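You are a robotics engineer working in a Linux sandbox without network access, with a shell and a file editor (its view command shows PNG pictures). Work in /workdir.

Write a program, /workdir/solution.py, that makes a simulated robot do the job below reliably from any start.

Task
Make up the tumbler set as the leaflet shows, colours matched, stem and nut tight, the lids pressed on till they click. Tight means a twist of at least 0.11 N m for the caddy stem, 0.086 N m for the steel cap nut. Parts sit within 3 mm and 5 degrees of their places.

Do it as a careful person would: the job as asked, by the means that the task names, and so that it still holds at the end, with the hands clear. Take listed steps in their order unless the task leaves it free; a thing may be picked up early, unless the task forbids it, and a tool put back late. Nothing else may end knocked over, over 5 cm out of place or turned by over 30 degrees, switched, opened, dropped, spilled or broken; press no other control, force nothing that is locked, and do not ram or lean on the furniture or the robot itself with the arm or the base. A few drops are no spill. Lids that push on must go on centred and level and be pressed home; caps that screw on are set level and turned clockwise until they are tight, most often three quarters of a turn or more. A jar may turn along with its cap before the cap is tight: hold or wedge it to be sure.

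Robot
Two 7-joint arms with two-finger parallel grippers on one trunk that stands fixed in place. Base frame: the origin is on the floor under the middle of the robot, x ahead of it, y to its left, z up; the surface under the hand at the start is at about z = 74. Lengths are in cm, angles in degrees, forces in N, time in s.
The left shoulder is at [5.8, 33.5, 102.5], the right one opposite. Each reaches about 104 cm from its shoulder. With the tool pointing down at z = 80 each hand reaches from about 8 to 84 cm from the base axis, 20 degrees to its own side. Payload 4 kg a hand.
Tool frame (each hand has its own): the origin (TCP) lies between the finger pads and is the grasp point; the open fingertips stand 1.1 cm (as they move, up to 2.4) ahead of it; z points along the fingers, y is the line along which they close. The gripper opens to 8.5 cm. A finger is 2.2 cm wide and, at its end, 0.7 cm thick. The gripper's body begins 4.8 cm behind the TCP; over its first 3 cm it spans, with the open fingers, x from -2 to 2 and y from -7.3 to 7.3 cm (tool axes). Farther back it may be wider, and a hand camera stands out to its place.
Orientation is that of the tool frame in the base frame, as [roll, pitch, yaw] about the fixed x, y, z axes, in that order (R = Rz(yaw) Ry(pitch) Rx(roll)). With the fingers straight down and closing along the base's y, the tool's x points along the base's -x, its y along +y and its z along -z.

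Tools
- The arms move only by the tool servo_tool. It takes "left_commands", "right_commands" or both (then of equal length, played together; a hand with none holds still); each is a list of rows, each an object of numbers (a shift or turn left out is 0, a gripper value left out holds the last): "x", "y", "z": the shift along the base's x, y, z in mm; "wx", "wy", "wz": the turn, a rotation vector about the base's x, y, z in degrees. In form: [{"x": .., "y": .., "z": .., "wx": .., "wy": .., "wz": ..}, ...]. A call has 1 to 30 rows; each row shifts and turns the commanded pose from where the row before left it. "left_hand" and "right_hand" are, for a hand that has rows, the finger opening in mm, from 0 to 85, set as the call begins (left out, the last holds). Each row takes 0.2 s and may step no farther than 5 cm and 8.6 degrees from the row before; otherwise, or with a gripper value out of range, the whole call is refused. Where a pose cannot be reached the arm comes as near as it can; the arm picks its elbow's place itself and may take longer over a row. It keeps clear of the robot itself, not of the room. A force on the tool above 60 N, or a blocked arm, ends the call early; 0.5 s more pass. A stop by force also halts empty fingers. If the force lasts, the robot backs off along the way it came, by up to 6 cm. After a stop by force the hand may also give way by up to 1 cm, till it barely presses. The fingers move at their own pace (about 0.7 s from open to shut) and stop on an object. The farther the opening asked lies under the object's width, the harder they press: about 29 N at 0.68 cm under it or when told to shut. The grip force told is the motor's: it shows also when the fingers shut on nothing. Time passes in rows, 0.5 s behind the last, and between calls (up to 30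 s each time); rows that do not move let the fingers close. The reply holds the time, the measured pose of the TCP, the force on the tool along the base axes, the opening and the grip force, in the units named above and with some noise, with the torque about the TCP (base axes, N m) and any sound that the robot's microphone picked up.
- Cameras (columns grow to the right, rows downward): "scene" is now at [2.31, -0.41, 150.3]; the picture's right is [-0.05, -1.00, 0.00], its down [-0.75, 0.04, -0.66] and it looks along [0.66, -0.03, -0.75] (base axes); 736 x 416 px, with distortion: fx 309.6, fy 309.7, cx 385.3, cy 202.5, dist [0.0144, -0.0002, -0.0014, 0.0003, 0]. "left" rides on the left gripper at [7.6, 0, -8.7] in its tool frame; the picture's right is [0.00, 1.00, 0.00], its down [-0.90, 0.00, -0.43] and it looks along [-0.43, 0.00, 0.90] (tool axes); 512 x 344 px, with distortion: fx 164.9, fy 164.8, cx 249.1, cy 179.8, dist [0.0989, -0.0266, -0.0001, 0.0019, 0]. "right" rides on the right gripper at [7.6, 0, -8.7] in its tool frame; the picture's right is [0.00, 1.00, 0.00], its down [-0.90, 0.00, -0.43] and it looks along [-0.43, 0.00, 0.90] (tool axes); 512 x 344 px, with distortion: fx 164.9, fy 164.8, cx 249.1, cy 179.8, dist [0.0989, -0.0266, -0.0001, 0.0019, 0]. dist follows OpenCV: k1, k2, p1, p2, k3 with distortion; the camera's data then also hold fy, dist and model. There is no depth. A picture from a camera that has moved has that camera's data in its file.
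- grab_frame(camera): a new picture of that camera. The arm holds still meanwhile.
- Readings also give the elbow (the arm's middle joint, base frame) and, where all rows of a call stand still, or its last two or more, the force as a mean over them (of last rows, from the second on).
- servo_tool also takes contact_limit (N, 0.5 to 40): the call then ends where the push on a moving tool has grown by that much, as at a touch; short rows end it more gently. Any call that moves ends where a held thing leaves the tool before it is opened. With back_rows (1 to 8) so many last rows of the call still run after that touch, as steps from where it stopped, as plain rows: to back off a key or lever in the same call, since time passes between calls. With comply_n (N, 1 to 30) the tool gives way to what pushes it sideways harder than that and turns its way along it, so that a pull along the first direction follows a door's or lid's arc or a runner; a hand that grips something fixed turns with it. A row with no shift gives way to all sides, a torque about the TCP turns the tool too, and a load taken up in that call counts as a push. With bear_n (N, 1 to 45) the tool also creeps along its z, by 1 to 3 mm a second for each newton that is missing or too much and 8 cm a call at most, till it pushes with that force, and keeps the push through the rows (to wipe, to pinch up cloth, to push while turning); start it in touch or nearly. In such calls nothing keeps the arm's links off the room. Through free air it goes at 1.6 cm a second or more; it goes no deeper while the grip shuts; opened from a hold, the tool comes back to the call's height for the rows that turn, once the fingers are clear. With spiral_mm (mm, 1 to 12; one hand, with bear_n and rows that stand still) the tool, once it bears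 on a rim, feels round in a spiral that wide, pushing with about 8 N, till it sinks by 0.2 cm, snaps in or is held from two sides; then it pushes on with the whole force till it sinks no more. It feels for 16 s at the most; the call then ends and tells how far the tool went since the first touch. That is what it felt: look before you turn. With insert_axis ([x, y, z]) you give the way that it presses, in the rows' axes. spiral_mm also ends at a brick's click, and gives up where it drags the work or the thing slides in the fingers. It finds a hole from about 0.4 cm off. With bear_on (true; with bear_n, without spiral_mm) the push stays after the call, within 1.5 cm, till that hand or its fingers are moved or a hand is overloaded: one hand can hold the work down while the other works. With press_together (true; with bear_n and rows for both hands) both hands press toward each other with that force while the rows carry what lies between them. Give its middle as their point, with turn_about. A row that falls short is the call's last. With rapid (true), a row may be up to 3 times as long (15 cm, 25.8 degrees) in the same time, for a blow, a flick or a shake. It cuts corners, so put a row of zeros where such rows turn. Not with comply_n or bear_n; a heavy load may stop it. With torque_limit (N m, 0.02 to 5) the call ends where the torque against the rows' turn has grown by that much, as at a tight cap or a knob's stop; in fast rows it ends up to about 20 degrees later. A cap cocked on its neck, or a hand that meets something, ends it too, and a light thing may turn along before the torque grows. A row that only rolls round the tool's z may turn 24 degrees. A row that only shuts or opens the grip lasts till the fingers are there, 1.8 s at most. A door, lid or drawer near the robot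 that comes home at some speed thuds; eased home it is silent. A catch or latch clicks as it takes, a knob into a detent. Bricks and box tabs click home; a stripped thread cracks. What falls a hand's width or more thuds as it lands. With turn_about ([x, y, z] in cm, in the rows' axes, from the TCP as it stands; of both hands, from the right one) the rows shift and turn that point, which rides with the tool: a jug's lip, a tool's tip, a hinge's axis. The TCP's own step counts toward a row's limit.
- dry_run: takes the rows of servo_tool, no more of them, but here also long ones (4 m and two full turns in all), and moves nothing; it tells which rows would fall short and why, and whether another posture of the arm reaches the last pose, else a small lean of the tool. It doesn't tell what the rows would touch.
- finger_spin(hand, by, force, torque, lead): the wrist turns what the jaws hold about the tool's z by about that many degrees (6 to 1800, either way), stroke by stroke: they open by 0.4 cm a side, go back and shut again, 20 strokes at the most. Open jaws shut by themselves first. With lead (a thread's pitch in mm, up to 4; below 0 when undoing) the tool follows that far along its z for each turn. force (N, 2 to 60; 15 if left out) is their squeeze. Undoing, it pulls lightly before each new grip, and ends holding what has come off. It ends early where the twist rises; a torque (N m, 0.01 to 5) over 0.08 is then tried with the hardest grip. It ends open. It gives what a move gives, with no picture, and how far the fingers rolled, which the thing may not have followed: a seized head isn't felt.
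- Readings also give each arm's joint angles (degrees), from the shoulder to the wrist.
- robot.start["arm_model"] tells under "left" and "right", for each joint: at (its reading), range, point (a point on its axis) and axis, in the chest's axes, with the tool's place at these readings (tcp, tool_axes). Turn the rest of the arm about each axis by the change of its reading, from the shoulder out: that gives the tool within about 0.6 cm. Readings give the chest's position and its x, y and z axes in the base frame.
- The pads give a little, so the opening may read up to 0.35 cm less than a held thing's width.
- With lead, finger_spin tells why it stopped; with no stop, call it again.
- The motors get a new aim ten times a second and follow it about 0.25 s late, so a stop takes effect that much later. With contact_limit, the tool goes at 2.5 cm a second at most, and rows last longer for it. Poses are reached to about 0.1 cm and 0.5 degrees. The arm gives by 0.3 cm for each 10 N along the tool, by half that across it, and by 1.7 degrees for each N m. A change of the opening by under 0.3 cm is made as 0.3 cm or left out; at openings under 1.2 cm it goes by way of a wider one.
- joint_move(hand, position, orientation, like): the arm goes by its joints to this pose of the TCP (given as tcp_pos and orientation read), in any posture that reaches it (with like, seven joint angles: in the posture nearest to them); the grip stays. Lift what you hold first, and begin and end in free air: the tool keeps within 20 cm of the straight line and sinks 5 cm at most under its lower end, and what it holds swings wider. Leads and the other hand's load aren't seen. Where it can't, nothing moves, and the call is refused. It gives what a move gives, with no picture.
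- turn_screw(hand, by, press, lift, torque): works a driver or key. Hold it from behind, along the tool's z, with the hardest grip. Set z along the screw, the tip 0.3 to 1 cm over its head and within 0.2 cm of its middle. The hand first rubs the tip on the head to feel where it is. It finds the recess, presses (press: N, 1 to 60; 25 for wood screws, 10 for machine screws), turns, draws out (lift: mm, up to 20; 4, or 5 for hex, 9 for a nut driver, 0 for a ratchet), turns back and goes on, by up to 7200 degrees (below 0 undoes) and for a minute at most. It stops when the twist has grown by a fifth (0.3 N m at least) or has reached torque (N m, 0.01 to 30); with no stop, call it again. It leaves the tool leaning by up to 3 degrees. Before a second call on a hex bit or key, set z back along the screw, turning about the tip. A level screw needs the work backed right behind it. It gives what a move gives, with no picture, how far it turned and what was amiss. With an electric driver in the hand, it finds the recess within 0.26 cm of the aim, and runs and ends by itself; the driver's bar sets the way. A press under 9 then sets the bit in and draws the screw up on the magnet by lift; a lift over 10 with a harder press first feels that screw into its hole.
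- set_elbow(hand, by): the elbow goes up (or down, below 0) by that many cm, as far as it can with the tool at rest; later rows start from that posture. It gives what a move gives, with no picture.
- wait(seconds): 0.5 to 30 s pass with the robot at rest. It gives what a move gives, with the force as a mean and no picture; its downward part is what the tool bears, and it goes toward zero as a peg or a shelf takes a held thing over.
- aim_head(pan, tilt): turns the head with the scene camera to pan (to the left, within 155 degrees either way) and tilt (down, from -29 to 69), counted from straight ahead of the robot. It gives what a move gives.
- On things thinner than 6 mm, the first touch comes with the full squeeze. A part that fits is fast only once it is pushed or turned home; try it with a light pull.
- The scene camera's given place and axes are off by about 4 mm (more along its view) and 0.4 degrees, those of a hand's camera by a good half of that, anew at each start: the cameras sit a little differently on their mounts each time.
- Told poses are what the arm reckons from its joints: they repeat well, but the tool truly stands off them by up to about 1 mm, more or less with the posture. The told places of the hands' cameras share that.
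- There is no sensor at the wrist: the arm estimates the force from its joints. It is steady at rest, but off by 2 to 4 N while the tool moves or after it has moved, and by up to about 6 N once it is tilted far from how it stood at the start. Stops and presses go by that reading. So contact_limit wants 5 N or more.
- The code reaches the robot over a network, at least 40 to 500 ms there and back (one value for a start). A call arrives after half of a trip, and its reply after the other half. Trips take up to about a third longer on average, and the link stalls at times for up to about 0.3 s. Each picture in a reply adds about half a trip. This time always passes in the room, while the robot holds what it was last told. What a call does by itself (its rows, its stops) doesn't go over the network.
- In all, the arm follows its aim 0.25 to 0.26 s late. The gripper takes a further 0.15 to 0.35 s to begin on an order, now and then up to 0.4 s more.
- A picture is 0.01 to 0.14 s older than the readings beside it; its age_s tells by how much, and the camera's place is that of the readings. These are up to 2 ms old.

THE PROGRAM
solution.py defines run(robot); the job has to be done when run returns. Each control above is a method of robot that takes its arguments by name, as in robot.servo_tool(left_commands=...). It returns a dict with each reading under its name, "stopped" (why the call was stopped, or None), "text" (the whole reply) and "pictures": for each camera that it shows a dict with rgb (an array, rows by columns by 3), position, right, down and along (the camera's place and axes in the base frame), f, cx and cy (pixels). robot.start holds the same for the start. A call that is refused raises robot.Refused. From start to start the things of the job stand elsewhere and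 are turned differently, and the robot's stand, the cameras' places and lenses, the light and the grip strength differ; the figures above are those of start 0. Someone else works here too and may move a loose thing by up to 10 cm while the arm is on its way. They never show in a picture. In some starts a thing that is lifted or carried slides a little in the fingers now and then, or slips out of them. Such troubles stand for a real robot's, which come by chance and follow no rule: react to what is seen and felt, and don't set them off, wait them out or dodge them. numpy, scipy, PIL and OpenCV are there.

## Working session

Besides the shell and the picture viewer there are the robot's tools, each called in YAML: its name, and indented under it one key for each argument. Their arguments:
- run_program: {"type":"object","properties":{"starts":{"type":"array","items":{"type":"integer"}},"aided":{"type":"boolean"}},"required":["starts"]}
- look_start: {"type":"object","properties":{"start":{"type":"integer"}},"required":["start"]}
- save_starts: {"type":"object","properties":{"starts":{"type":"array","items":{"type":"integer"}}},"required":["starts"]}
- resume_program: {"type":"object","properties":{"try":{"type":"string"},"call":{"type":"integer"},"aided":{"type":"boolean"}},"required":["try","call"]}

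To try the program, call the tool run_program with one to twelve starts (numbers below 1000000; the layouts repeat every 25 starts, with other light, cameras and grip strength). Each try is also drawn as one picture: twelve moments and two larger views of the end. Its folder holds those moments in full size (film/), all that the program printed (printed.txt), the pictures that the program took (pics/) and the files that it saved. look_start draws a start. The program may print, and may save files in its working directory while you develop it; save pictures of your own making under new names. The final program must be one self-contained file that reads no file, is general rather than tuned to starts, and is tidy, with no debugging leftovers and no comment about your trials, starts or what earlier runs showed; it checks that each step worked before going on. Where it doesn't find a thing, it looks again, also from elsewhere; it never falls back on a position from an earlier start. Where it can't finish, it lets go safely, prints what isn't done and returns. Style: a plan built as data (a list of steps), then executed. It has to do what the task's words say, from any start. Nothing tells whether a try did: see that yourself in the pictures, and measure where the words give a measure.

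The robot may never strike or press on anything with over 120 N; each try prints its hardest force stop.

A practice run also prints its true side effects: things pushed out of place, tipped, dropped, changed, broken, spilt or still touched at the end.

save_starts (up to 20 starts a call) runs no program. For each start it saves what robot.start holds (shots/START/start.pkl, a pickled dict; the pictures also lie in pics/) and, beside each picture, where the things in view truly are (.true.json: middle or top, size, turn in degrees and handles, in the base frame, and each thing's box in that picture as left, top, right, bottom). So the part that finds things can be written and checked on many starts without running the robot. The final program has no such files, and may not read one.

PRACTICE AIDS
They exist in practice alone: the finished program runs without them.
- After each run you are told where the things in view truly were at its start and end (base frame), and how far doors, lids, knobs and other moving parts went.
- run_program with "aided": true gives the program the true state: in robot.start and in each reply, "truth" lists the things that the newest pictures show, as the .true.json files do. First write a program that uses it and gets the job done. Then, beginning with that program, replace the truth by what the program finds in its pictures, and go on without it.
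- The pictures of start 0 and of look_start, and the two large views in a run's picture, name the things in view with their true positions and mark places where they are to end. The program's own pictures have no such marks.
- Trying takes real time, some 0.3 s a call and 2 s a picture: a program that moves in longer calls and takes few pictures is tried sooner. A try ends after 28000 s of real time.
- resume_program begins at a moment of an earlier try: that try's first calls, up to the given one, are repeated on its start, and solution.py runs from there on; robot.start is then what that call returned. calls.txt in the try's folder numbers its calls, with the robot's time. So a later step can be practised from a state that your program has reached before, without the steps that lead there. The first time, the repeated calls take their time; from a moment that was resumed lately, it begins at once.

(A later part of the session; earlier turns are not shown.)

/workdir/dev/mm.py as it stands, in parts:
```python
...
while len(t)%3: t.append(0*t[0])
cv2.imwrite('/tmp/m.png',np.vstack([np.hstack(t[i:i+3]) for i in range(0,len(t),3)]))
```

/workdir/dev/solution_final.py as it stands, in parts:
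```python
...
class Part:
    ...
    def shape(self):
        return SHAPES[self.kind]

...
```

run_program:
  starts: [101,103,105,107,109,112,115,116,120,122,139,142]

```text
start 101: the program ran to its end; ended at 1963 s after 1076 calls; force stops 0; side effects: none; picture: runs/073_start101/film.png
truly, at the start (base frame, cm): tumbler caddy middle [66.6, -0.9, 75.6], turned -91.0 degrees; teal silicone boot middle [52.3, 40.3, 75.9], turned -84.0 degrees; teal tumbler middle [68.4, 25.5, 79.3], turned -90.0 degrees; steel straw middle [75.9, -15.4, 81.7], turned -91.0 degrees; orange silicone boot middle [55.6, 29.7, 75.9], turned 47.0 degrees; orange tumbler middle [76.1, 25.5, 79.3], turned -90.0 degrees; steel straw middle [75.8, -20.6, 81.7], turned -91.0 degrees; green silicone boot middle [60.9, 22.5, 75.9], turned -90.0 degrees; green tumbler middle [74.3, 34.8, 79.3], turned -170.0 degrees; steel straw middle [75.7, -25.8, 81.7], turned -91.0 degrees; purple silicone boot middle [54.5, 17.7, 75.9], turned 5.0 degrees; purple tumbler middle [60.1, 40.4, 79.3], turned 49.0 degrees; steel straw middle [75.5, -31.0, 81.7], turned -91.0 degrees; round caddy grip middle [53.6, -31.6, 75.5], turned 102.0 degrees; teal tumbler lid middle [62.6, -46.1, 74.8], turned 1.0 degrees; orange tumbler lid middle [70.7, -14.8, 75.4], turned -101.0 degrees
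truly, at the end (base frame, cm): tumbler caddy middle [58.0, -0.8, 75.6], turned -91.0 degrees; teal silicone boot middle [53.7, 3.7, 76.5], turned -122.0 degrees; teal tumbler middle [53.7, 3.8, 80.3], turned -122.0 degrees; steel straw middle [62.6, 3.6, 83.2], turned -138.0 degrees; orange silicone boot middle [53.5, -5.2, 76.5], turned 60.0 degrees; orange tumbler middle [53.5, -5.2, 80.3], turned -115.0 degrees; steel straw middle [62.4, -5.3, 83.2], turned -41.0 degrees; green silicone boot middle [62.3, -5.3, 76.5], turned -70.0 degrees; green tumbler middle [62.4, -5.3, 80.3], turned 164.0 degrees; steel straw middle [53.5, -5.2, 83.2], turned -43.0 degrees; purple silicone boot middle [62.5, 3.5, 76.5], turned 0.0 degrees; purple tumbler middle [62.6, 3.5, 80.3], turned 22.0 degrees; steel straw middle [53.6, 3.8, 83.2], turned -48.0 degrees; round caddy grip middle [57.9, -0.8, 92.0], turned 121.0 degrees; teal tumbler lid middle [53.7, 3.8, 85.3], turned 45.0 degrees; orange tumbler lid middle [53.5, -5.2, 85.3], turned -79.0 degrees
set the cap nut on: the nut slipped out of the fingers
set the cap nut on: the nut slipped out of the fingers
set the cap nut on: the nut slipped out of the fingers
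put the far right lid in: the green lid slipped out of the fingers
The tumbler set is made up.

start 103: the program ran to its end; ended at 2060 s after 949 calls; force stops 0; side effects: none; picture: runs/073_start103/film.png
truly, at the start (base frame, cm): tumbler caddy middle [67.1, -0.7, 75.6], turned -87.0 degrees; teal silicone boot middle [69.9, 32.3, 75.9], turned -175.0 degrees; teal tumbler middle [68.4, 25.5, 79.3], turned -90.0 degrees; steel straw middle [76.0, -17.1, 81.7], turned -94.0 degrees; orange silicone boot middle [53.4, 33.5, 75.9], turned -90.0 degrees; orange tumbler middle [76.1, 25.5, 79.3], turned -90.0 degrees; steel straw middle [75.6, -22.2, 81.7], turned -94.0 degrees; green silicone boot middle [60.9, 22.5, 75.9], turned -90.0 degrees; green tumbler middle [58.6, 40.8, 79.3], turned 34.0 degrees; steel straw middle [75.3, -27.4, 81.7], turned -94.0 degrees; purple silicone boot middle [54.4, 26.0, 75.9], turned -98.0 degrees; purple tumbler middle [76.9, 35.3, 79.3], turned -47.0 degrees; steel straw middle [74.9, -32.6, 81.7], turned -94.0 degrees; round caddy grip middle [70.6, -20.5, 75.5], turned 131.0 degrees; teal tumbler lid middle [69.2, -31.0, 75.4], turned -155.0 degrees; orange tumbler lid middle [61.7, -15.0, 75.4], turned -22.0 degrees
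truly, at the end (base frame, cm): tumbler caddy middle [57.9, -0.8, 75.6], turned -88.0 degrees; teal silicone boot middle [53.4, 3.5, 76.5], turned 55.0 degrees; teal tumbler middle [53.4, 3.5, 80.3], turned -60.0 degrees; steel straw middle [62.1, 3.8, 83.2], turned -144.0 degrees; orange silicone boot middle [53.7, -5.2, 76.5], turned -68.0 degrees; orange tumbler middle [53.7, -5.2, 80.3], turned -121.0 degrees; steel straw middle [62.6, -4.9, 83.2], turned -56.0 degrees; green silicone boot middle [62.5, -4.9, 76.5], turned -80.0 degrees; green tumbler middle [62.6, -4.9, 80.3], turned 20.0 degrees; steel straw middle [53.7, -5.2, 83.2], turned -48.0 degrees; purple silicone boot middle [62.1, 3.8, 76.5], turned -7.0 degrees; purple tumbler middle [62.1, 3.8, 80.3], turned -109.0 degrees; steel straw middle [53.3, 3.5, 83.2], turned -39.0 degrees; round caddy grip middle [57.8, -0.8, 92.0], turned 141.0 degrees; teal tumbler lid middle [53.4, 3.5, 85.3], turned -133.0 degrees; orange tumbler lid middle [53.7, -5.2, 85.3], turned -20.0 degrees
The tumbler set is made up.

start 105: the program ran to its end; ended at 1584 s after 920 calls; force stops 0; side effects: none; picture: runs/073_start105/film.png
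truly, at the start (base frame, cm): tumbler caddy middle [66.3, -1.7, 75.6], turned -95.0 degrees; teal silicone boot middle [60.9, 33.5, 75.9], turned -90.0 degrees; teal tumbler middle [68.4, 25.5, 79.3], turned -90.0 degrees; steel straw middle [75.1, -18.0, 81.7], turned -90.0 degrees; orange silicone boot middle [54.9, 40.3, 75.9], turned -77.0 degrees; orange tumbler middle [76.1, 25.5, 79.3], turned -90.0 degrees; steel straw middle [75.1, -23.2, 81.7], turned -90.0 degrees; green silicone boot middle [60.9, 22.5, 75.9], turned -90.0 degrees; green tumbler middle [69.0, 38.5, 79.3], turned -167.0 degrees; steel straw middle [75.1, -28.4, 81.7], turned -90.0 degrees; purple silicone boot middle [52.7, 17.8, 75.9], turned 105.0 degrees; purple tumbler middle [76.1, 36.5, 79.3], turned -90.0 degrees; steel straw middle [75.1, -33.6, 81.7], turned -90.0 degrees; round caddy grip middle [66.1, -46.2, 74.9], turned 120.0 degrees; teal tumbler lid middle [69.1, -20.8, 75.4], turned -58.0 degrees; orange tumbler lid middle [62.1, -19.5, 75.4], turned -90.0 degrees
truly, at the end (base frame, cm): tumbler caddy middle [57.8, -1.8, 75.6], turned -94.0 degrees; teal silicone boot middle [53.7, 3.0, 76.5], turned -127.0 degrees; teal tumbler middle [53.7, 3.0, 80.3], turned -124.0 degrees; steel straw middle [62.5, 2.3, 83.2], turned -17.0 degrees; orange silicone boot middle [53.1, -5.9, 76.5], turned 107.0 degrees; orange tumbler middle [53.1, -5.8, 80.3], turned -118.0 degrees; steel straw middle [61.9, -6.4, 83.2], turned -60.0 degrees; green silicone boot middle [61.8, -6.5, 76.5], turned -69.0 degrees; green tumbler middle [61.9, -6.4, 80.3], turned 141.0 degrees; steel straw middle [53.1, -5.8, 83.2], turned -38.0 degrees; purple silicone boot middle [62.5, 2.3, 76.5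], turned 120.0 degrees; purple tumbler middle [62.5, 2.3, 80.3], turned -142.0 degrees; steel straw middle [53.7, 3.0, 83.2], turned -36.0 degrees; round caddy grip middle [57.7, -1.8, 92.0], turned 164.0 degrees; teal tumbler lid middle [53.7, 3.0, 85.3], turned -34.0 degrees; orange tumbler lid middle [53.1, -5.8, 85.3], turned -24.0 degrees
put the near right boot in: the orange boot slipped out of the fingers
The tumbler set is made up.

start 107: the program ran to its end; ended at 1775 s after 877 calls; force stops 0; side effects: none; picture: runs/073_start107/film.png
truly, at the start (base frame, cm): tumbler caddy middle [65.2, -11.9, 75.6], turned -92.0 degrees; teal silicone boot middle [60.6, 27.2, 75.9], turned -98.0 degrees; teal tumbler middle [68.4, 15.5, 79.3], turned -90.0 degrees; steel straw middle [76.4, -26.8, 81.7], turned -91.0 degrees; orange silicone boot middle [53.1, 27.1, 75.9], turned 90.0 degrees; orange tumbler middle [76.1, 15.5, 79.3], turned -90.0 degrees; steel straw middle [76.3, -32.0, 81.7], turned -91.0 degrees; green silicone boot middle [60.9, 12.5, 75.9], turned -90.0 degrees; green tumbler middle [58.6, 19.7, 79.3], turned -88.0 degrees; steel straw middle [76.2, -37.2, 81.7], turned -91.0 degrees; purple silicone boot middle [53.4, 12.5, 75.9], turned -90.0 degrees; purple tumbler middle [76.0, 25.1, 79.3], turned 134.0 degrees; steel straw middle [76.1, -42.4, 81.7], turned -91.0 degrees; round caddy grip middle [67.1, -55.7, 74.9], turned 163.0 degrees; teal tumbler lid middle [66.2, -39.8, 75.4], turned -48.0 degrees; orange tumbler lid middle [65.5, -28.2, 75.4], turned 40.0 degrees
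truly, at the end (base frame, cm): tumbler caddy middle [58.2, -11.7, 75.6], turned -92.0 degrees; teal silicone boot middle [53.9, -7.1, 76.5], turned 52.0 degrees; teal tumbler middle [53.9, -7.0, 80.3], turned -120.0 degrees; steel straw middle [62.8, -7.5, 83.2], turned -18.0 degrees; orange silicone boot middle [53.6, -15.9, 76.5], turned 107.0 degrees; orange tumbler middle [53.6, -15.9, 80.3], turned -114.0 degrees; steel straw middle [62.5, -16.3, 83.2], turned -50.0 degrees; green silicone boot middle [62.5, -16.3, 76.5], turned -79.0 degrees; green tumbler middle [62.5, -16.3, 80.3], turned -58.0 degrees; steel straw middle [53.7, -15.9, 83.2], turned -44.0 degrees; purple silicone boot middle [62.8, -7.4, 76.5], turned -166.0 degrees; purple tumbler middle [62.9, -7.4, 80.3], turned 102.0 degrees; steel straw middle [53.9, -7.0, 83.2], turned -40.0 degrees; round caddy grip middle [58.2, -11.6, 92.0], turned -151.0 degrees; teal tumbler lid middle [53.9, -7.0, 85.3], turned -13.0 degrees; orange tumbler lid middle [53.6, -15.9, 85.3], turned 159.0 degrees
The tumbler set is made up.

start 109: the program ran to its end; ended at 1592 s after 925 calls; force stops 0; side effects: none; picture: runs/073_start109/film.png
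truly, at the start (base frame, cm): tumbler caddy middle [67.0, -1.5, 75.6], turned -88.0 degrees; teal silicone boot middle [60.4, 29.7, 75.9], turned -115.0 degrees; teal tumbler middle [70.4, 25.6, 79.3], turned 83.0 degrees; steel straw middle [74.1, -17.7, 81.7], turned -90.0 degrees; orange silicone boot middle [53.8, 39.6, 75.9], turned -144.0 degrees; orange tumbler middle [76.1, 25.5, 79.3], turned -90.0 degrees; steel straw middle [74.1, -22.9, 81.7], turned -90.0 degrees; green silicone boot middle [60.9, 22.5, 75.9], turned -90.0 degrees; green tumbler middle [66.0, 39.0, 79.3], turned 51.0 degrees; steel straw middle [74.1, -28.1, 81.7], turned -90.0 degrees; purple silicone boot middle [53.6, 18.9, 75.9], turned 41.0 degrees; purple tumbler middle [76.1, 36.5, 79.3], turned -90.0 degrees; steel straw middle [74.0, -33.3, 81.7], turned -90.0 degrees; round caddy grip middle [70.4, -46.0, 74.9], turned 16.0 degrees; teal tumbler lid middle [53.5, -44.9, 75.0], turned 145.0 degrees; orange tumbler lid middle [66.2, -17.8, 75.4], turned 92.0 degrees
truly, at the end (base frame, cm): tumbler caddy middle [58.0, -1.0, 75.6], turned -92.0 degrees; teal silicone boot middle [53.7, 3.5, 76.5], turned -147.0 degrees; teal tumbler middle [53.7, 3.5, 80.3], turned 43.0 degrees; steel straw middle [62.6, 3.2, 83.2], turned -17.0 degrees; orange silicone boot middle [53.5, -5.3, 76.5], turned 129.0 degrees; orange tumbler middle [53.5, -5.3, 80.3], turned -80.0 degrees; steel straw middle [62.4, -5.5, 83.2], turned -55.0 degrees; green silicone boot middle [62.3, -5.5, 76.5], turned -38.0 degrees; green tumbler middle [62.4, -5.5, 80.3], turned 28.0 degrees; steel straw middle [53.5, -5.3, 83.2], turned -41.0 degrees; purple silicone boot middle [62.6, 3.2, 76.5], turned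 51.0 degrees; purple tumbler middle [62.6, 3.2, 80.3], turned -150.0 degrees; steel straw middle [53.7, 3.5, 83.2], turned -39.0 degrees; round caddy grip middle [58.0, -1.0, 92.0], turned 62.0 degrees; teal tumbler lid middle [53.7, 3.5, 85.3], turned 176.0 degrees; orange tumbler lid middle [53.5, -5.3, 85.3], turned 101.0 degrees
The tumbler set is made up.

start 112: the program ran to its end; ended at 1629 s after 940 calls; force stops 0; side effects: none; picture: runs/073_start112/film.png
truly, at the start (base frame, cm): tumbler caddy middle [65.8, -0.7, 75.6], turned -87.0 degrees; teal silicone boot middle [60.9, 33.5, 75.9], turned -90.0 degrees; teal tumbler middle [68.4, 25.5, 79.3], turned -90.0 degrees; steel straw middle [75.1, -18.0, 81.7], turned -90.0 degrees; orange silicone boot middle [53.4, 33.5, 75.9], turned -90.0 degrees; orange tumbler middle [76.1, 25.5, 79.3], turned -90.0 degrees; steel straw middle [75.1, -23.2, 81.7], turned -90.0 degrees; green silicone boot middle [60.9, 22.5, 75.9], turned -90.0 degrees; green tumbler middle [68.5, 35.0, 79.3], turned -179.0 degrees; steel straw middle [75.1, -28.4, 81.7], turned -90.0 degrees; purple silicone boot middle [53.4, 22.5, 75.9], turned -90.0 degrees; purple tumbler middle [76.1, 36.5, 79.3], turned -90.0 degrees; steel straw middle [75.1, -33.6, 81.7], turned -90.0 degrees; round caddy grip middle [69.3, -46.0, 74.9], turned -90.0 degrees; teal tumbler lid middle [57.0, -28.7, 75.4], turned -105.0 degrees; orange tumbler lid middle [63.3, -17.8, 75.4], turned -75.0 degrees
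truly, at the end (base frame, cm): tumbler caddy middle [57.9, -0.6, 75.6], turned -88.0 degrees; teal silicone boot middle [53.3, 3.7, 76.5], turned -128.0 degrees; teal tumbler middle [53.3, 3.8, 80.3], turned -128.0 degrees; steel straw middle [62.1, 4.1, 83.2], turned -170.0 degrees; orange silicone boot middle [53.7, -5.1, 76.5], turned -58.0 degrees; orange tumbler middle [53.7, -5.1, 80.3], turned -92.0 degrees; steel straw middle [62.6, -4.8, 83.2], turned -50.0 degrees; green silicone boot middle [62.6, -4.8, 76.5], turned -82.0 degrees; green tumbler middle [62.6, -4.8, 80.3], turned 163.0 degrees; steel straw middle [53.7, -5.1, 83.2], turned -41.0 degrees; purple silicone boot middle [62.2, 4.0, 76.5], turned -77.0 degrees; purple tumbler middle [62.2, 4.1, 80.3], turned 100.0 degrees; steel straw middle [53.3, 3.8, 83.2], turned -34.0 degrees; round caddy grip middle [58.0, -0.6, 92.0], turned -52.0 degrees; teal tumbler lid middle [53.3, 3.8, 85.3], turned 17.0 degrees; orange tumbler lid middle [53.7, -5.1, 85.3], turned -83.0 degrees
put the near left lid in: the teal lid slipped out of the fingers
The tumbler set is made up.

start 115: the program ran to its end; ended at 1715 s after 977 calls; force stops 0; side effects: none; picture: runs/073_start115/film.png
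truly, at the start (base frame, cm): tumbler caddy middle [64.7, 2.2, 75.6], turned -88.0 degrees; teal silicone boot middle [60.9, 38.5, 75.9], turned -90.0 degrees; teal tumbler middle [69.9, 30.1, 79.3], turned -102.0 degrees; steel straw middle [75.1, -13.0, 81.7], turned -90.0 degrees; orange silicone boot middle [52.4, 34.6, 75.9], turned 177.0 degrees; orange tumbler middle [76.1, 30.5, 79.3], turned -90.0 degrees; steel straw middle [75.1, -18.2, 81.7], turned -90.0 degrees; green silicone boot middle [60.9, 27.5, 75.9], turned -90.0 degrees; green tumbler middle [68.7, 36.8, 79.3], turned -122.0 degrees; steel straw middle [75.1, -23.4, 81.7], turned -90.0 degrees; purple silicone boot middle [53.4, 27.5, 75.9], turned -90.0 degrees; purple tumbler middle [76.3, 44.9, 79.3], turned 125.0 degrees; steel straw middle [75.1, -28.6, 81.7], turned -90.0 degrees; round caddy grip middle [68.9, -27.6, 75.5], turned -63.0 degrees; teal tumbler lid middle [51.8, -40.3, 75.0], turned 142.0 degrees; orange tumbler lid middle [68.1, -13.1, 75.4], turned -48.0 degrees
truly, at the end (base frame, cm): tumbler caddy middle [58.0, 2.3, 75.6], turned -89.0 degrees; teal silicone boot middle [53.6, 6.7, 76.5], turned -128.0 degrees; teal tumbler middle [53.6, 6.7, 80.3], turned -143.0 degrees; steel straw middle [62.5, 6.9, 83.2], turned -169.0 degrees; orange silicone boot middle [53.7, -2.2, 76.5], turned -141.0 degrees; orange tumbler middle [53.7, -2.2, 80.3], turned -95.0 degrees; steel straw middle [62.6, -1.8, 83.2], turned -60.0 degrees; green silicone boot middle [62.6, -1.9, 76.5], turned -20.0 degrees; green tumbler middle [62.6, -1.9, 80.3], turned -39.0 degrees; steel straw middle [53.7, -2.2, 83.2], turned -50.0 degrees; purple silicone boot middle [62.4, 6.8, 76.5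], turned -6.0 degrees; purple tumbler middle [62.4, 6.8, 80.3], turned 49.0 degrees; steel straw middle [53.5, 6.7, 83.2], turned -40.0 degrees; round caddy grip middle [58.1, 2.3, 92.0], turned -103.0 degrees; teal tumbler lid middle [53.6, 6.7, 85.3], turned 161.0 degrees; orange tumbler lid middle [53.7, -2.2, 85.3], turned -34.0 degrees
set the cap nut on: the right hand does not get to its place
The tumbler set is made up.

start 116: the program ran to its end; ended at 1923 s after 1050 calls; force stops 0; side effects: none; picture: runs/073_start116/film.png
truly, at the start (base frame, cm): tumbler caddy middle [67.6, -5.0, 75.6], turned -90.0 degrees; teal silicone boot middle [61.6, 35.0, 75.9], turned -86.0 degrees; teal tumbler middle [68.4, 20.5, 79.3], turned -90.0 degrees; steel straw middle [76.5, -22.4, 81.7], turned -93.0 degrees; orange silicone boot middle [53.5, 34.7, 75.9], turned 78.0 degrees; orange tumbler middle [76.1, 20.5, 79.3], turned -90.0 degrees; steel straw middle [76.2, -27.6, 81.7], turned -93.0 degrees; green silicone boot middle [60.9, 17.5, 75.9], turned -90.0 degrees; green tumbler middle [54.4, 26.4, 79.3], turned -57.0 degrees; steel straw middle [75.9, -32.8, 81.7], turned -93.0 degrees; purple silicone boot middle [53.3, 13.1, 75.9], turned 49.0 degrees; purple tumbler middle [74.4, 30.1, 79.3], turned -104.0 degrees; steel straw middle [75.6, -38.0, 81.7], turned -93.0 degrees; round caddy grip middle [70.1, -50.8, 74.9], turned -180.0 degrees; teal tumbler lid middle [60.5, -35.9, 75.4], turned 174.0 degrees; orange tumbler lid middle [64.5, -22.8, 75.4], turned -162.0 degrees
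truly, at the end (base frame, cm): tumbler caddy middle [58.0, -4.9, 75.6], turned -90.0 degrees; teal silicone boot middle [53.6, -0.4, 76.5], turned -168.0 degrees; teal tumbler middle [53.6, -0.4, 80.3], turned -123.0 degrees; steel straw middle [62.5, -0.4, 83.2], turned -15.0 degrees; orange silicone boot middle [53.6, -9.3, 76.5], turned -106.0 degrees; orange tumbler middle [53.6, -9.3, 80.3], turned -109.0 degrees; steel straw middle [62.4, -9.2, 83.2], turned -43.0 degrees; green silicone boot middle [62.4, -9.3, 76.5], turned -68.0 degrees; green tumbler middle [62.4, -9.2, 80.3], turned -59.0 degrees; steel straw middle [53.5, -9.3, 83.2], turned -42.0 degrees; purple silicone boot middle [62.5, -0.5, 76.5], turned 42.0 degrees; purple tumbler middle [62.5, -0.5, 80.3], turned -145.0 degrees; steel straw middle [53.6, -0.4, 83.2], turned -42.0 degrees; round caddy grip middle [57.9, -4.9, 92.0], turned -125.0 degrees; teal tumbler lid middle [53.6, -0.4, 85.3], turned -172.0 degrees; orange tumbler lid middle [53.6, -9.3, 85.3], turned -35.0 degrees
set the stem on its stud: the stem slipped out of the fingers
put the far left tumbler in: the purple tumbler is not to be found
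put the far left tumbler in: the purple tumbler is not to be found
The tumbler set is made up.

start 120: the program ran to its end; ended at 1931 s after 900 calls; force stops 0; side effects: none; picture: runs/073_start120/film.png
truly, at the start (base frame, cm): tumbler caddy middle [67.1, -6.6, 75.6], turned -90.0 degrees; teal silicone boot middle [60.9, 28.5, 75.9], turned -90.0 degrees; teal tumbler middle [68.4, 20.5, 79.3], turned -90.0 degrees; steel straw middle [73.9, -21.9, 81.7], turned -94.0 degrees; orange silicone boot middle [53.4, 28.5, 75.9], turned -90.0 degrees; orange tumbler middle [76.1, 20.5, 79.3], turned -90.0 degrees; steel straw middle [73.5, -27.1, 81.7], turned -94.0 degrees; green silicone boot middle [61.6, 19.9, 75.9], turned -66.0 degrees; green tumbler middle [69.8, 29.5, 79.3], turned -144.0 degrees; steel straw middle [73.2, -32.3, 81.7], turned -94.0 degrees; purple silicone boot middle [53.4, 17.5, 75.9], turned -90.0 degrees; purple tumbler middle [77.3, 34.6, 79.3], turned 60.0 degrees; steel straw middle [72.9, -37.5, 81.7], turned -94.0 degrees; round caddy grip middle [57.0, -37.1, 75.5], turned 14.0 degrees; teal tumbler lid middle [51.2, -27.1, 75.4], turned 174.0 degrees; orange tumbler lid middle [61.2, -21.0, 75.4], turned 43.0 degrees
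truly, at the end (base frame, cm): tumbler caddy middle [57.9, -6.6, 75.6], turned -90.0 degrees; teal silicone boot middle [53.6, -2.1, 76.5], turned -116.0 degrees; teal tumbler middle [53.6, -2.0, 80.3], turned -123.0 degrees; steel straw middle [62.4, -2.0, 83.2], turned -96.0 degrees; orange silicone boot middle [53.6, -11.0, 76.5], turned -78.0 degrees; orange tumbler middle [53.6, -11.0, 80.3], turned -99.0 degrees; steel straw middle [62.4, -10.9, 83.2], turned -53.0 degrees; green silicone boot middle [62.3, -10.9, 76.5], turned 34.0 degrees; green tumbler middle [62.4, -10.8, 80.3], turned 170.0 degrees; steel straw middle [53.6, -11.0, 83.2], turned -47.0 degrees; purple silicone boot middle [62.4, -2.1, 76.5], turned -79.0 degrees; purple tumbler middle [62.4, -2.1, 80.3], turned 19.0 degrees; steel straw middle [53.5, -2.0, 83.2], turned -42.0 degrees; round caddy grip middle [57.9, -6.6, 92.0], turned 27.0 degrees; teal tumbler lid middle [53.6, -2.0, 85.3], turned 177.0 degrees; orange tumbler lid middle [53.6, -11.0, 85.3], turned 31.0 degrees
The tumbler set is made up.

start 122: the program ran to its end; ended at 1707 s after 929 calls; force stops 0; side effects: none; picture: runs/073_start122/film.png
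truly, at the start (base frame, cm): tumbler caddy middle [67.6, -10.0, 75.6], turned -90.0 degrees; teal silicone boot middle [60.9, 23.5, 75.9], turned -90.0 degrees; teal tumbler middle [68.4, 15.5, 79.3], turned -90.0 degrees; steel straw middle [74.3, -25.1, 81.7], turned -87.0 degrees; orange silicone boot middle [53.4, 23.5, 75.9], turned -90.0 degrees; orange tumbler middle [76.1, 15.5, 79.3], turned -90.0 degrees; steel straw middle [74.6, -30.3, 81.7], turned -87.0 degrees; green silicone boot middle [61.9, 15.8, 75.9], turned 159.0 degrees; green tumbler middle [68.3, 28.8, 79.3], turned 20.0 degrees; steel straw middle [74.8, -35.5, 81.7], turned -87.0 degrees; purple silicone boot middle [53.4, 12.5, 75.9], turned -90.0 degrees; purple tumbler middle [77.2, 29.4, 79.3], turned -172.0 degrees; steel straw middle [75.0, -40.7, 81.7], turned -87.0 degrees; round caddy grip middle [66.0, -45.1, 75.5], turned -7.0 degrees; teal tumbler lid middle [65.4, -37.1, 75.4], turned -155.0 degrees; orange tumbler lid middle [69.6, -24.2, 75.4], turned -156.0 degrees
truly, at the end (base frame, cm): tumbler caddy middle [57.6, -5.2, 75.6], turned -94.0 degrees; teal silicone boot middle [53.6, -0.5, 76.5], turned -117.0 degrees; teal tumbler middle [53.6, -0.4, 80.3], turned -117.0 degrees; steel straw middle [62.3, -1.2, 83.2], turned -19.0 degrees; orange silicone boot middle [52.8, -9.3, 76.5], turned -79.0 degrees; orange tumbler middle [52.8, -9.2, 80.3], turned -115.0 degrees; steel straw middle [61.7, -9.8, 83.2], turned -58.0 degrees; green silicone boot middle [61.7, -9.9, 76.5], turned -100.0 degrees; green tumbler middle [61.7, -9.9, 80.3], turned -18.0 degrees; steel straw middle [52.8, -9.2, 83.2], turned -37.0 degrees; purple silicone boot middle [62.3, -1.2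, 76.5], turned -95.0 degrees; purple tumbler middle [62.3, -1.1, 80.3], turned 127.0 degrees; steel straw middle [53.5, -0.4, 83.2], turned -39.0 degrees; round caddy grip middle [57.5, -5.1, 92.0], turned 22.0 degrees; teal tumbler lid middle [53.6, -0.4, 85.3], turned -124.0 degrees; orange tumbler lid middle [52.8, -9.2, 85.3], turned -127.0 degrees
find the kit and draw the caddy near: the caddy's rings are not where they were seen
The tumbler set is made up.

start 139: the program ran to its end; ended at 1877 s after 906 calls; force stops 0; side effects: none; picture: runs/073_start139/film.png
truly, at the start (base frame, cm): tumbler caddy middle [67.6, -10.0, 75.6], turned -90.0 degrees; teal silicone boot middle [60.9, 23.5, 75.9], turned -90.0 degrees; teal tumbler middle [68.4, 15.5, 79.3], turned -90.0 degrees; steel straw middle [74.9, -28.6, 81.7], turned -94.0 degrees; orange silicone boot middle [53.1, 28.7, 75.9], turned -118.0 degrees; orange tumbler middle [83.5, 15.4, 78.7], turned 101.0 degrees; steel straw middle [74.6, -33.8, 81.7], turned -94.0 degrees; green silicone boot middle [60.9, 12.5, 75.9], turned -90.0 degrees; green tumbler middle [67.1, 26.3, 79.3], turned -79.0 degrees; steel straw middle [74.2, -38.9, 81.7], turned -94.0 degrees; purple silicone boot middle [53.9, 11.7, 75.9], turned 112.0 degrees; purple tumbler middle [76.1, 26.5, 79.3], turned -90.0 degrees; steel straw middle [73.9, -44.1, 81.7], turned -94.0 degrees; round caddy grip middle [67.0, -49.3, 75.5], turned 7.0 degrees; teal tumbler lid middle [64.2, -41.1, 75.4], turned -86.0 degrees; orange tumbler lid middle [61.8, -29.2, 75.4], turned -94.0 degrees
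truly, at the end (base frame, cm): tumbler caddy middle [58.3, -10.0, 75.6], turned -88.0 degrees; teal silicone boot middle [53.8, -5.7, 76.5], turned -120.0 degrees; teal tumbler middle [53.8, -5.7, 80.3], turned -124.0 degrees; steel straw middle [62.6, -5.4, 83.2], turned -96.0 degrees; orange silicone boot middle [53.9, -14.6, 76.5], turned 142.0 degrees; orange tumbler middle [53.9, -14.5, 80.3], turned 97.0 degrees; steel straw middle [63.0, -14.3, 83.2], turned -39.0 degrees; green silicone boot middle [62.9, -14.3, 76.5], turned -68.0 degrees; green tumbler middle [62.9, -14.3, 80.3], turned -125.0 degrees; steel straw middle [53.9, -14.5, 83.2], turned -49.0 degrees; purple silicone boot middle [62.6, -5.4, 76.5], turned 140.0 degrees; purple tumbler middle [62.6, -5.4, 80.3], turned -153.0 degrees; steel straw middle [53.7, -5.7, 83.2], turned -29.0 degrees; round caddy grip middle [58.2, -10.0, 92.0], turned 58.0 degrees; teal tumbler lid middle [53.8, -5.7, 85.3], turned -51.0 degrees; orange tumbler lid middle [53.9, -14.5, 85.3], turned -17.0 degrees
The tumbler set is made up.

start 142: the program ran to its end; ended at 1714 s after 947 calls; force stops 0; side effects: none; picture: runs/073_start142/film.png
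truly, at the start (base frame, cm): tumbler caddy middle [65.5, -8.5, 75.6], turned -85.0 degrees; teal silicone boot middle [60.9, 33.6, 75.9], turned 11.0 degrees; teal tumbler middle [68.4, 20.5, 79.3], turned -90.0 degrees; steel straw middle [75.1, -23.0, 81.7], turned -90.0 degrees; orange silicone boot middle [52.3, 30.2, 75.9], turned -5.0 degrees; orange tumbler middle [76.1, 20.5, 79.3], turned -90.0 degrees; steel straw middle [75.1, -28.2, 81.7], turned -90.0 degrees; green silicone boot middle [60.9, 17.5, 75.9], turned -90.0 degrees; green tumbler middle [68.6, 28.5, 79.3], turned 25.0 degrees; steel straw middle [75.1, -33.4, 81.7], turned -90.0 degrees; purple silicone boot middle [52.1, 16.2, 75.9], turned -90.0 degrees; purple tumbler middle [76.1, 31.5, 79.3], turned -90.0 degrees; steel straw middle [75.1, -38.6, 81.7], turned -90.0 degrees; round caddy grip middle [64.1, -26.1, 75.5], turned 173.0 degrees; teal tumbler lid middle [64.4, -51.0, 74.8], turned -9.0 degrees; orange tumbler lid middle [57.9, -22.6, 75.4], turned -172.0 degrees
truly, at the end (base frame, cm): tumbler caddy middle [57.8, -8.5, 75.6], turned -85.0 degrees; teal silicone boot middle [53.1, -4.4, 76.5], turned -23.0 degrees; teal tumbler middle [53.1, -4.4, 80.3], turned -124.0 degrees; steel straw middle [62.0, -3.7, 83.2], turned -130.0 degrees; orange silicone boot middle [53.8, -13.3, 76.5], turned 35.0 degrees; orange tumbler middle [53.8, -13.2, 80.3], turned -104.0 degrees; steel straw middle [62.7, -12.4, 83.2], turned -44.0 degrees; green silicone boot middle [62.7, -12.5, 76.5], turned -58.0 degrees; green tumbler middle [62.7, -12.4, 80.3], turned -52.0 degrees; steel straw middle [53.7, -13.2, 83.2], turned -43.0 degrees; purple silicone boot middle [61.9, -3.7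, 76.5], turned -18.0 degrees; purple tumbler middle [62.0, -3.7, 80.3], turned 103.0 degrees; steel straw middle [53.1, -4.4, 83.2], turned -27.0 degrees; round caddy grip middle [57.8, -8.5, 92.0], turned -178.0 degrees; teal tumbler lid middle [53.1, -4.4, 85.3], turned 41.0 degrees; orange tumbler lid middle [53.8, -13.2, 85.3], turned -171.0 degrees
put the far left lid in: the jaws missed the purple lid
The tumbler set is made up.
```

```bash
cd /workdir; cmp solution.py dev/solution_073.py && cmp solution.py runs/073_start101/solution.py && echo same; grep -n "LOG(\|pickle\|open(" solution.py; cat dev/endm.py; ls runs/073_start101 runs/073_start101/film; ls runs/073_start101/pics | tail -4
```

```text
same
1133:def top_is_open(views, part, others):
2202:            if abs(top_is_open(views, part, others)) < 0.05:
2207:        if top_is_open(views, part, others) < 0:
import cv2, numpy as np, glob, json, re, os
cad={25:(57.9,5.0),26:(58.1,-1.0),27:(58.0,-4.8),28:(57.9,-.7),29:(58.1,-.1),30:(58.1,-1.2),31:(58,-2.1),32:(58,-11.7),33:(57.9,-6.9),34:(58,-1.5),35:(58,-1.1),36:(58,-.1)}
tiles=[]
for s,(x,y) in cad.items():
    fs=sorted(glob.glob(f'runs/049_start{s}/pics/*.json'), key=lambda f:int(os.path.basename(f).split('_')[0]))
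    for f in reversed(fs):
        if 'scene' in f or 'true' in f: continue
        j=json.load(open(f)); c=np.array([x,y,87.0])-np.array(j['position'])
        z=c@np.array(j['along'])
        if z<8 or np.linalg.norm(c)>32: continue
        u=j['cx']+j['f']*(c@np.array(j['right']))/z; v=j['cy']+j['f']*(c@np.array(j['down']))/z
        if 90<u<420 and 50<v<280: break
    im=cv2.imread(f.replace('.json','.png')); im=cv2.copyMakeBorder(im,100,100,100,100,cv2.BORDER_CONSTANT)
    u,v=int(u)+100,int(v)+100
    t=cv2.resize(im[v-80:v+100,u-100:u+100],None,fx=2,fy=2,interpolation=cv2.INTER_CUBIC)
    cv2.putText(t,f'{s} {os.path.basename(f)[:-5]} / {os.path.basename(fs[-1])[:4]}',(5,18),0,0.55,(0,255,255),2); tiles.append(t)
cv2.imwrite('/tmp/end_hand.png',np.vstack([np.hstack(tiles[i:i+4]) for i in (0,4,8)]))
tiles=[]
for s,(x,y) in cad.items():
    f=sorted(glob.glob(f'runs/049_start{s}/film/11_*'))[0]; im=cv2.imread(f)
    j=json.load(open(sorted(glob.glob(f'runs/049_start{s}/pics/*scene.json'), key=lambda f:int(os.path.basename(f).split('_')[0]))[-1]))
    c=np.array([x,y,84.0])-np.array(j['position']); z=c@np.array(j['along']); k=im.shape[1]/736
    u=int(k*(j['cx']+j['f']*(c@np.array(j['right']))/z)); v=int(k*(j['cy']+j['f']*(c@np.array(j['down']))/z)); h=int(50*k)
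    t=cv2.resize(im[v-h:v+h,u-h:u+h],(360,360),interpolation=cv2.INTER_CUBIC); cv2.putText(t,str(s),(5,18),0,0.6,(0,255,255),2); tiles.append(t)
cv2.imwrite('/tmp/end_scene.png',np.vstack([np.hstack(tiles[i:i+4]) for i in (0,4,8)]))
runs/073_start101:
calls.txt
film
film.png
pics
printed.txt
solution.py

runs/073_start101/film:
00_0s.png
01_51s.png
02_106s.png
03_171s.png
04_275s.png
05_427s.png
06_708s.png
07_878s.png
08_1084s.png
09_1344s.png
10_1654s.png
11_1963s.png
985_right.json
985_right.png
989_right.json
989_right.png
```

```bash
cd /workdir; sed -i 's/049_start/073_start/g; s/^cad=.*/cad={101:(58,-.8),103:(57.9,-.8),105:(57.8,-1.8),107:(58.2,-11.7),109:(58,-1),112:(57.9,-.6),115:(58,2.3),116:(58,-4.9),120:(57.9,-6.6),122:(57.6,-5.2),139:(58.3,-10),142:(57.8,-8.5)}/' dev/endm.py; python dev/endm.py; ls -la /tmp/end_*.png
```

```text
-rw-r--r-- 1 agent agent 2460368 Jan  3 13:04 /tmp/end_hand.png
-rw-r--r-- 1 agent agent 1748383 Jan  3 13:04 /tmp/end_scene.png
```

View /tmp/end_hand.png

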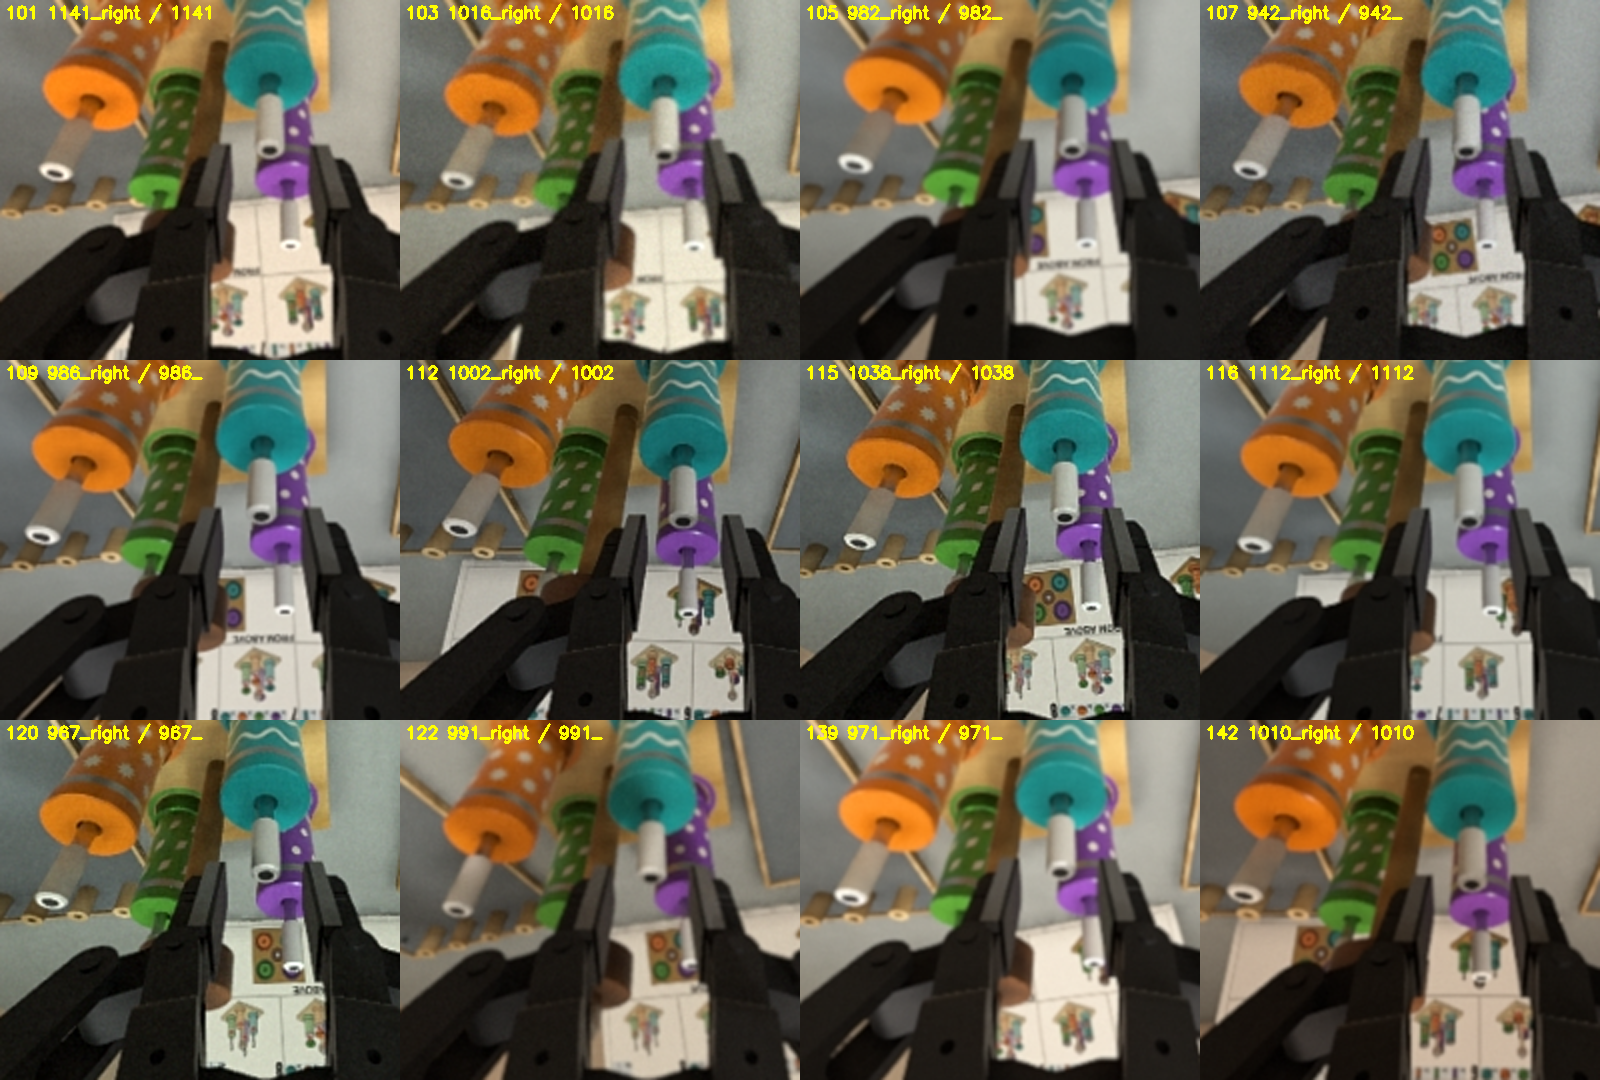

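View /tmp/end_scene.png

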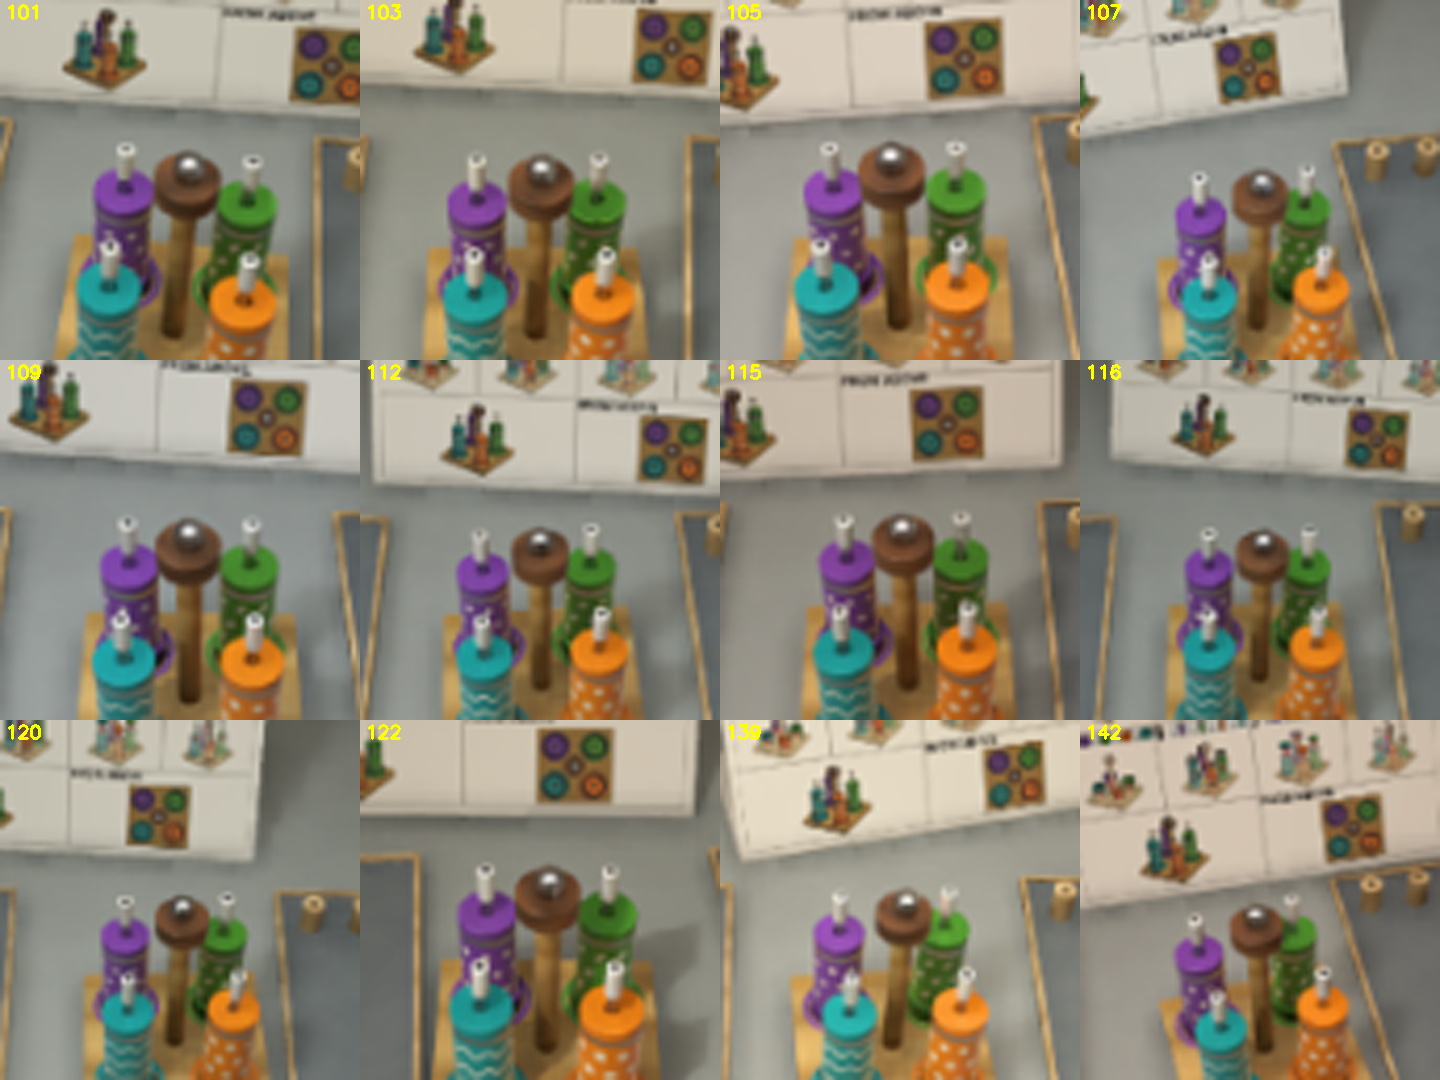

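```bash
cd /workdir; cp solution.py dev/solution_final.py; python - <<'E'
import cv2,glob,numpy as np
fs=sorted(glob.glob('runs/073_start116/film/*.png'))
t=[]
for f in fs:
    im=cv2.imread(f); h,w=im.shape[:2]; c=cv2.resize(im[int(.25*h):int(.75*h),int(.25*w):int(.8*w)],(520,266),interpolation=cv2.INTER_CUBIC); cv2.putText(c,f.split('/')[-1],(5,18),0,.6,(0,255,255),2); t.append(c)
cv2.imwrite('/tmp/m.png',np.vstack([np.hstack(t[i:i+3]) for i in range(0,12,3)]))
E
sed -n 1,3p runs/073_start115/calls.txt | cut -c1-250; grep -c . runs/073_start115/calls.txt; grep -n -i "blocked\|short\|force on" runs/073_start115/calls.txt | head -5 | cut -c1-250
```

```text
1 2.3 s servo_tool
2 3.9 s set_elbow
3 5.5 s set_elbow
977
```

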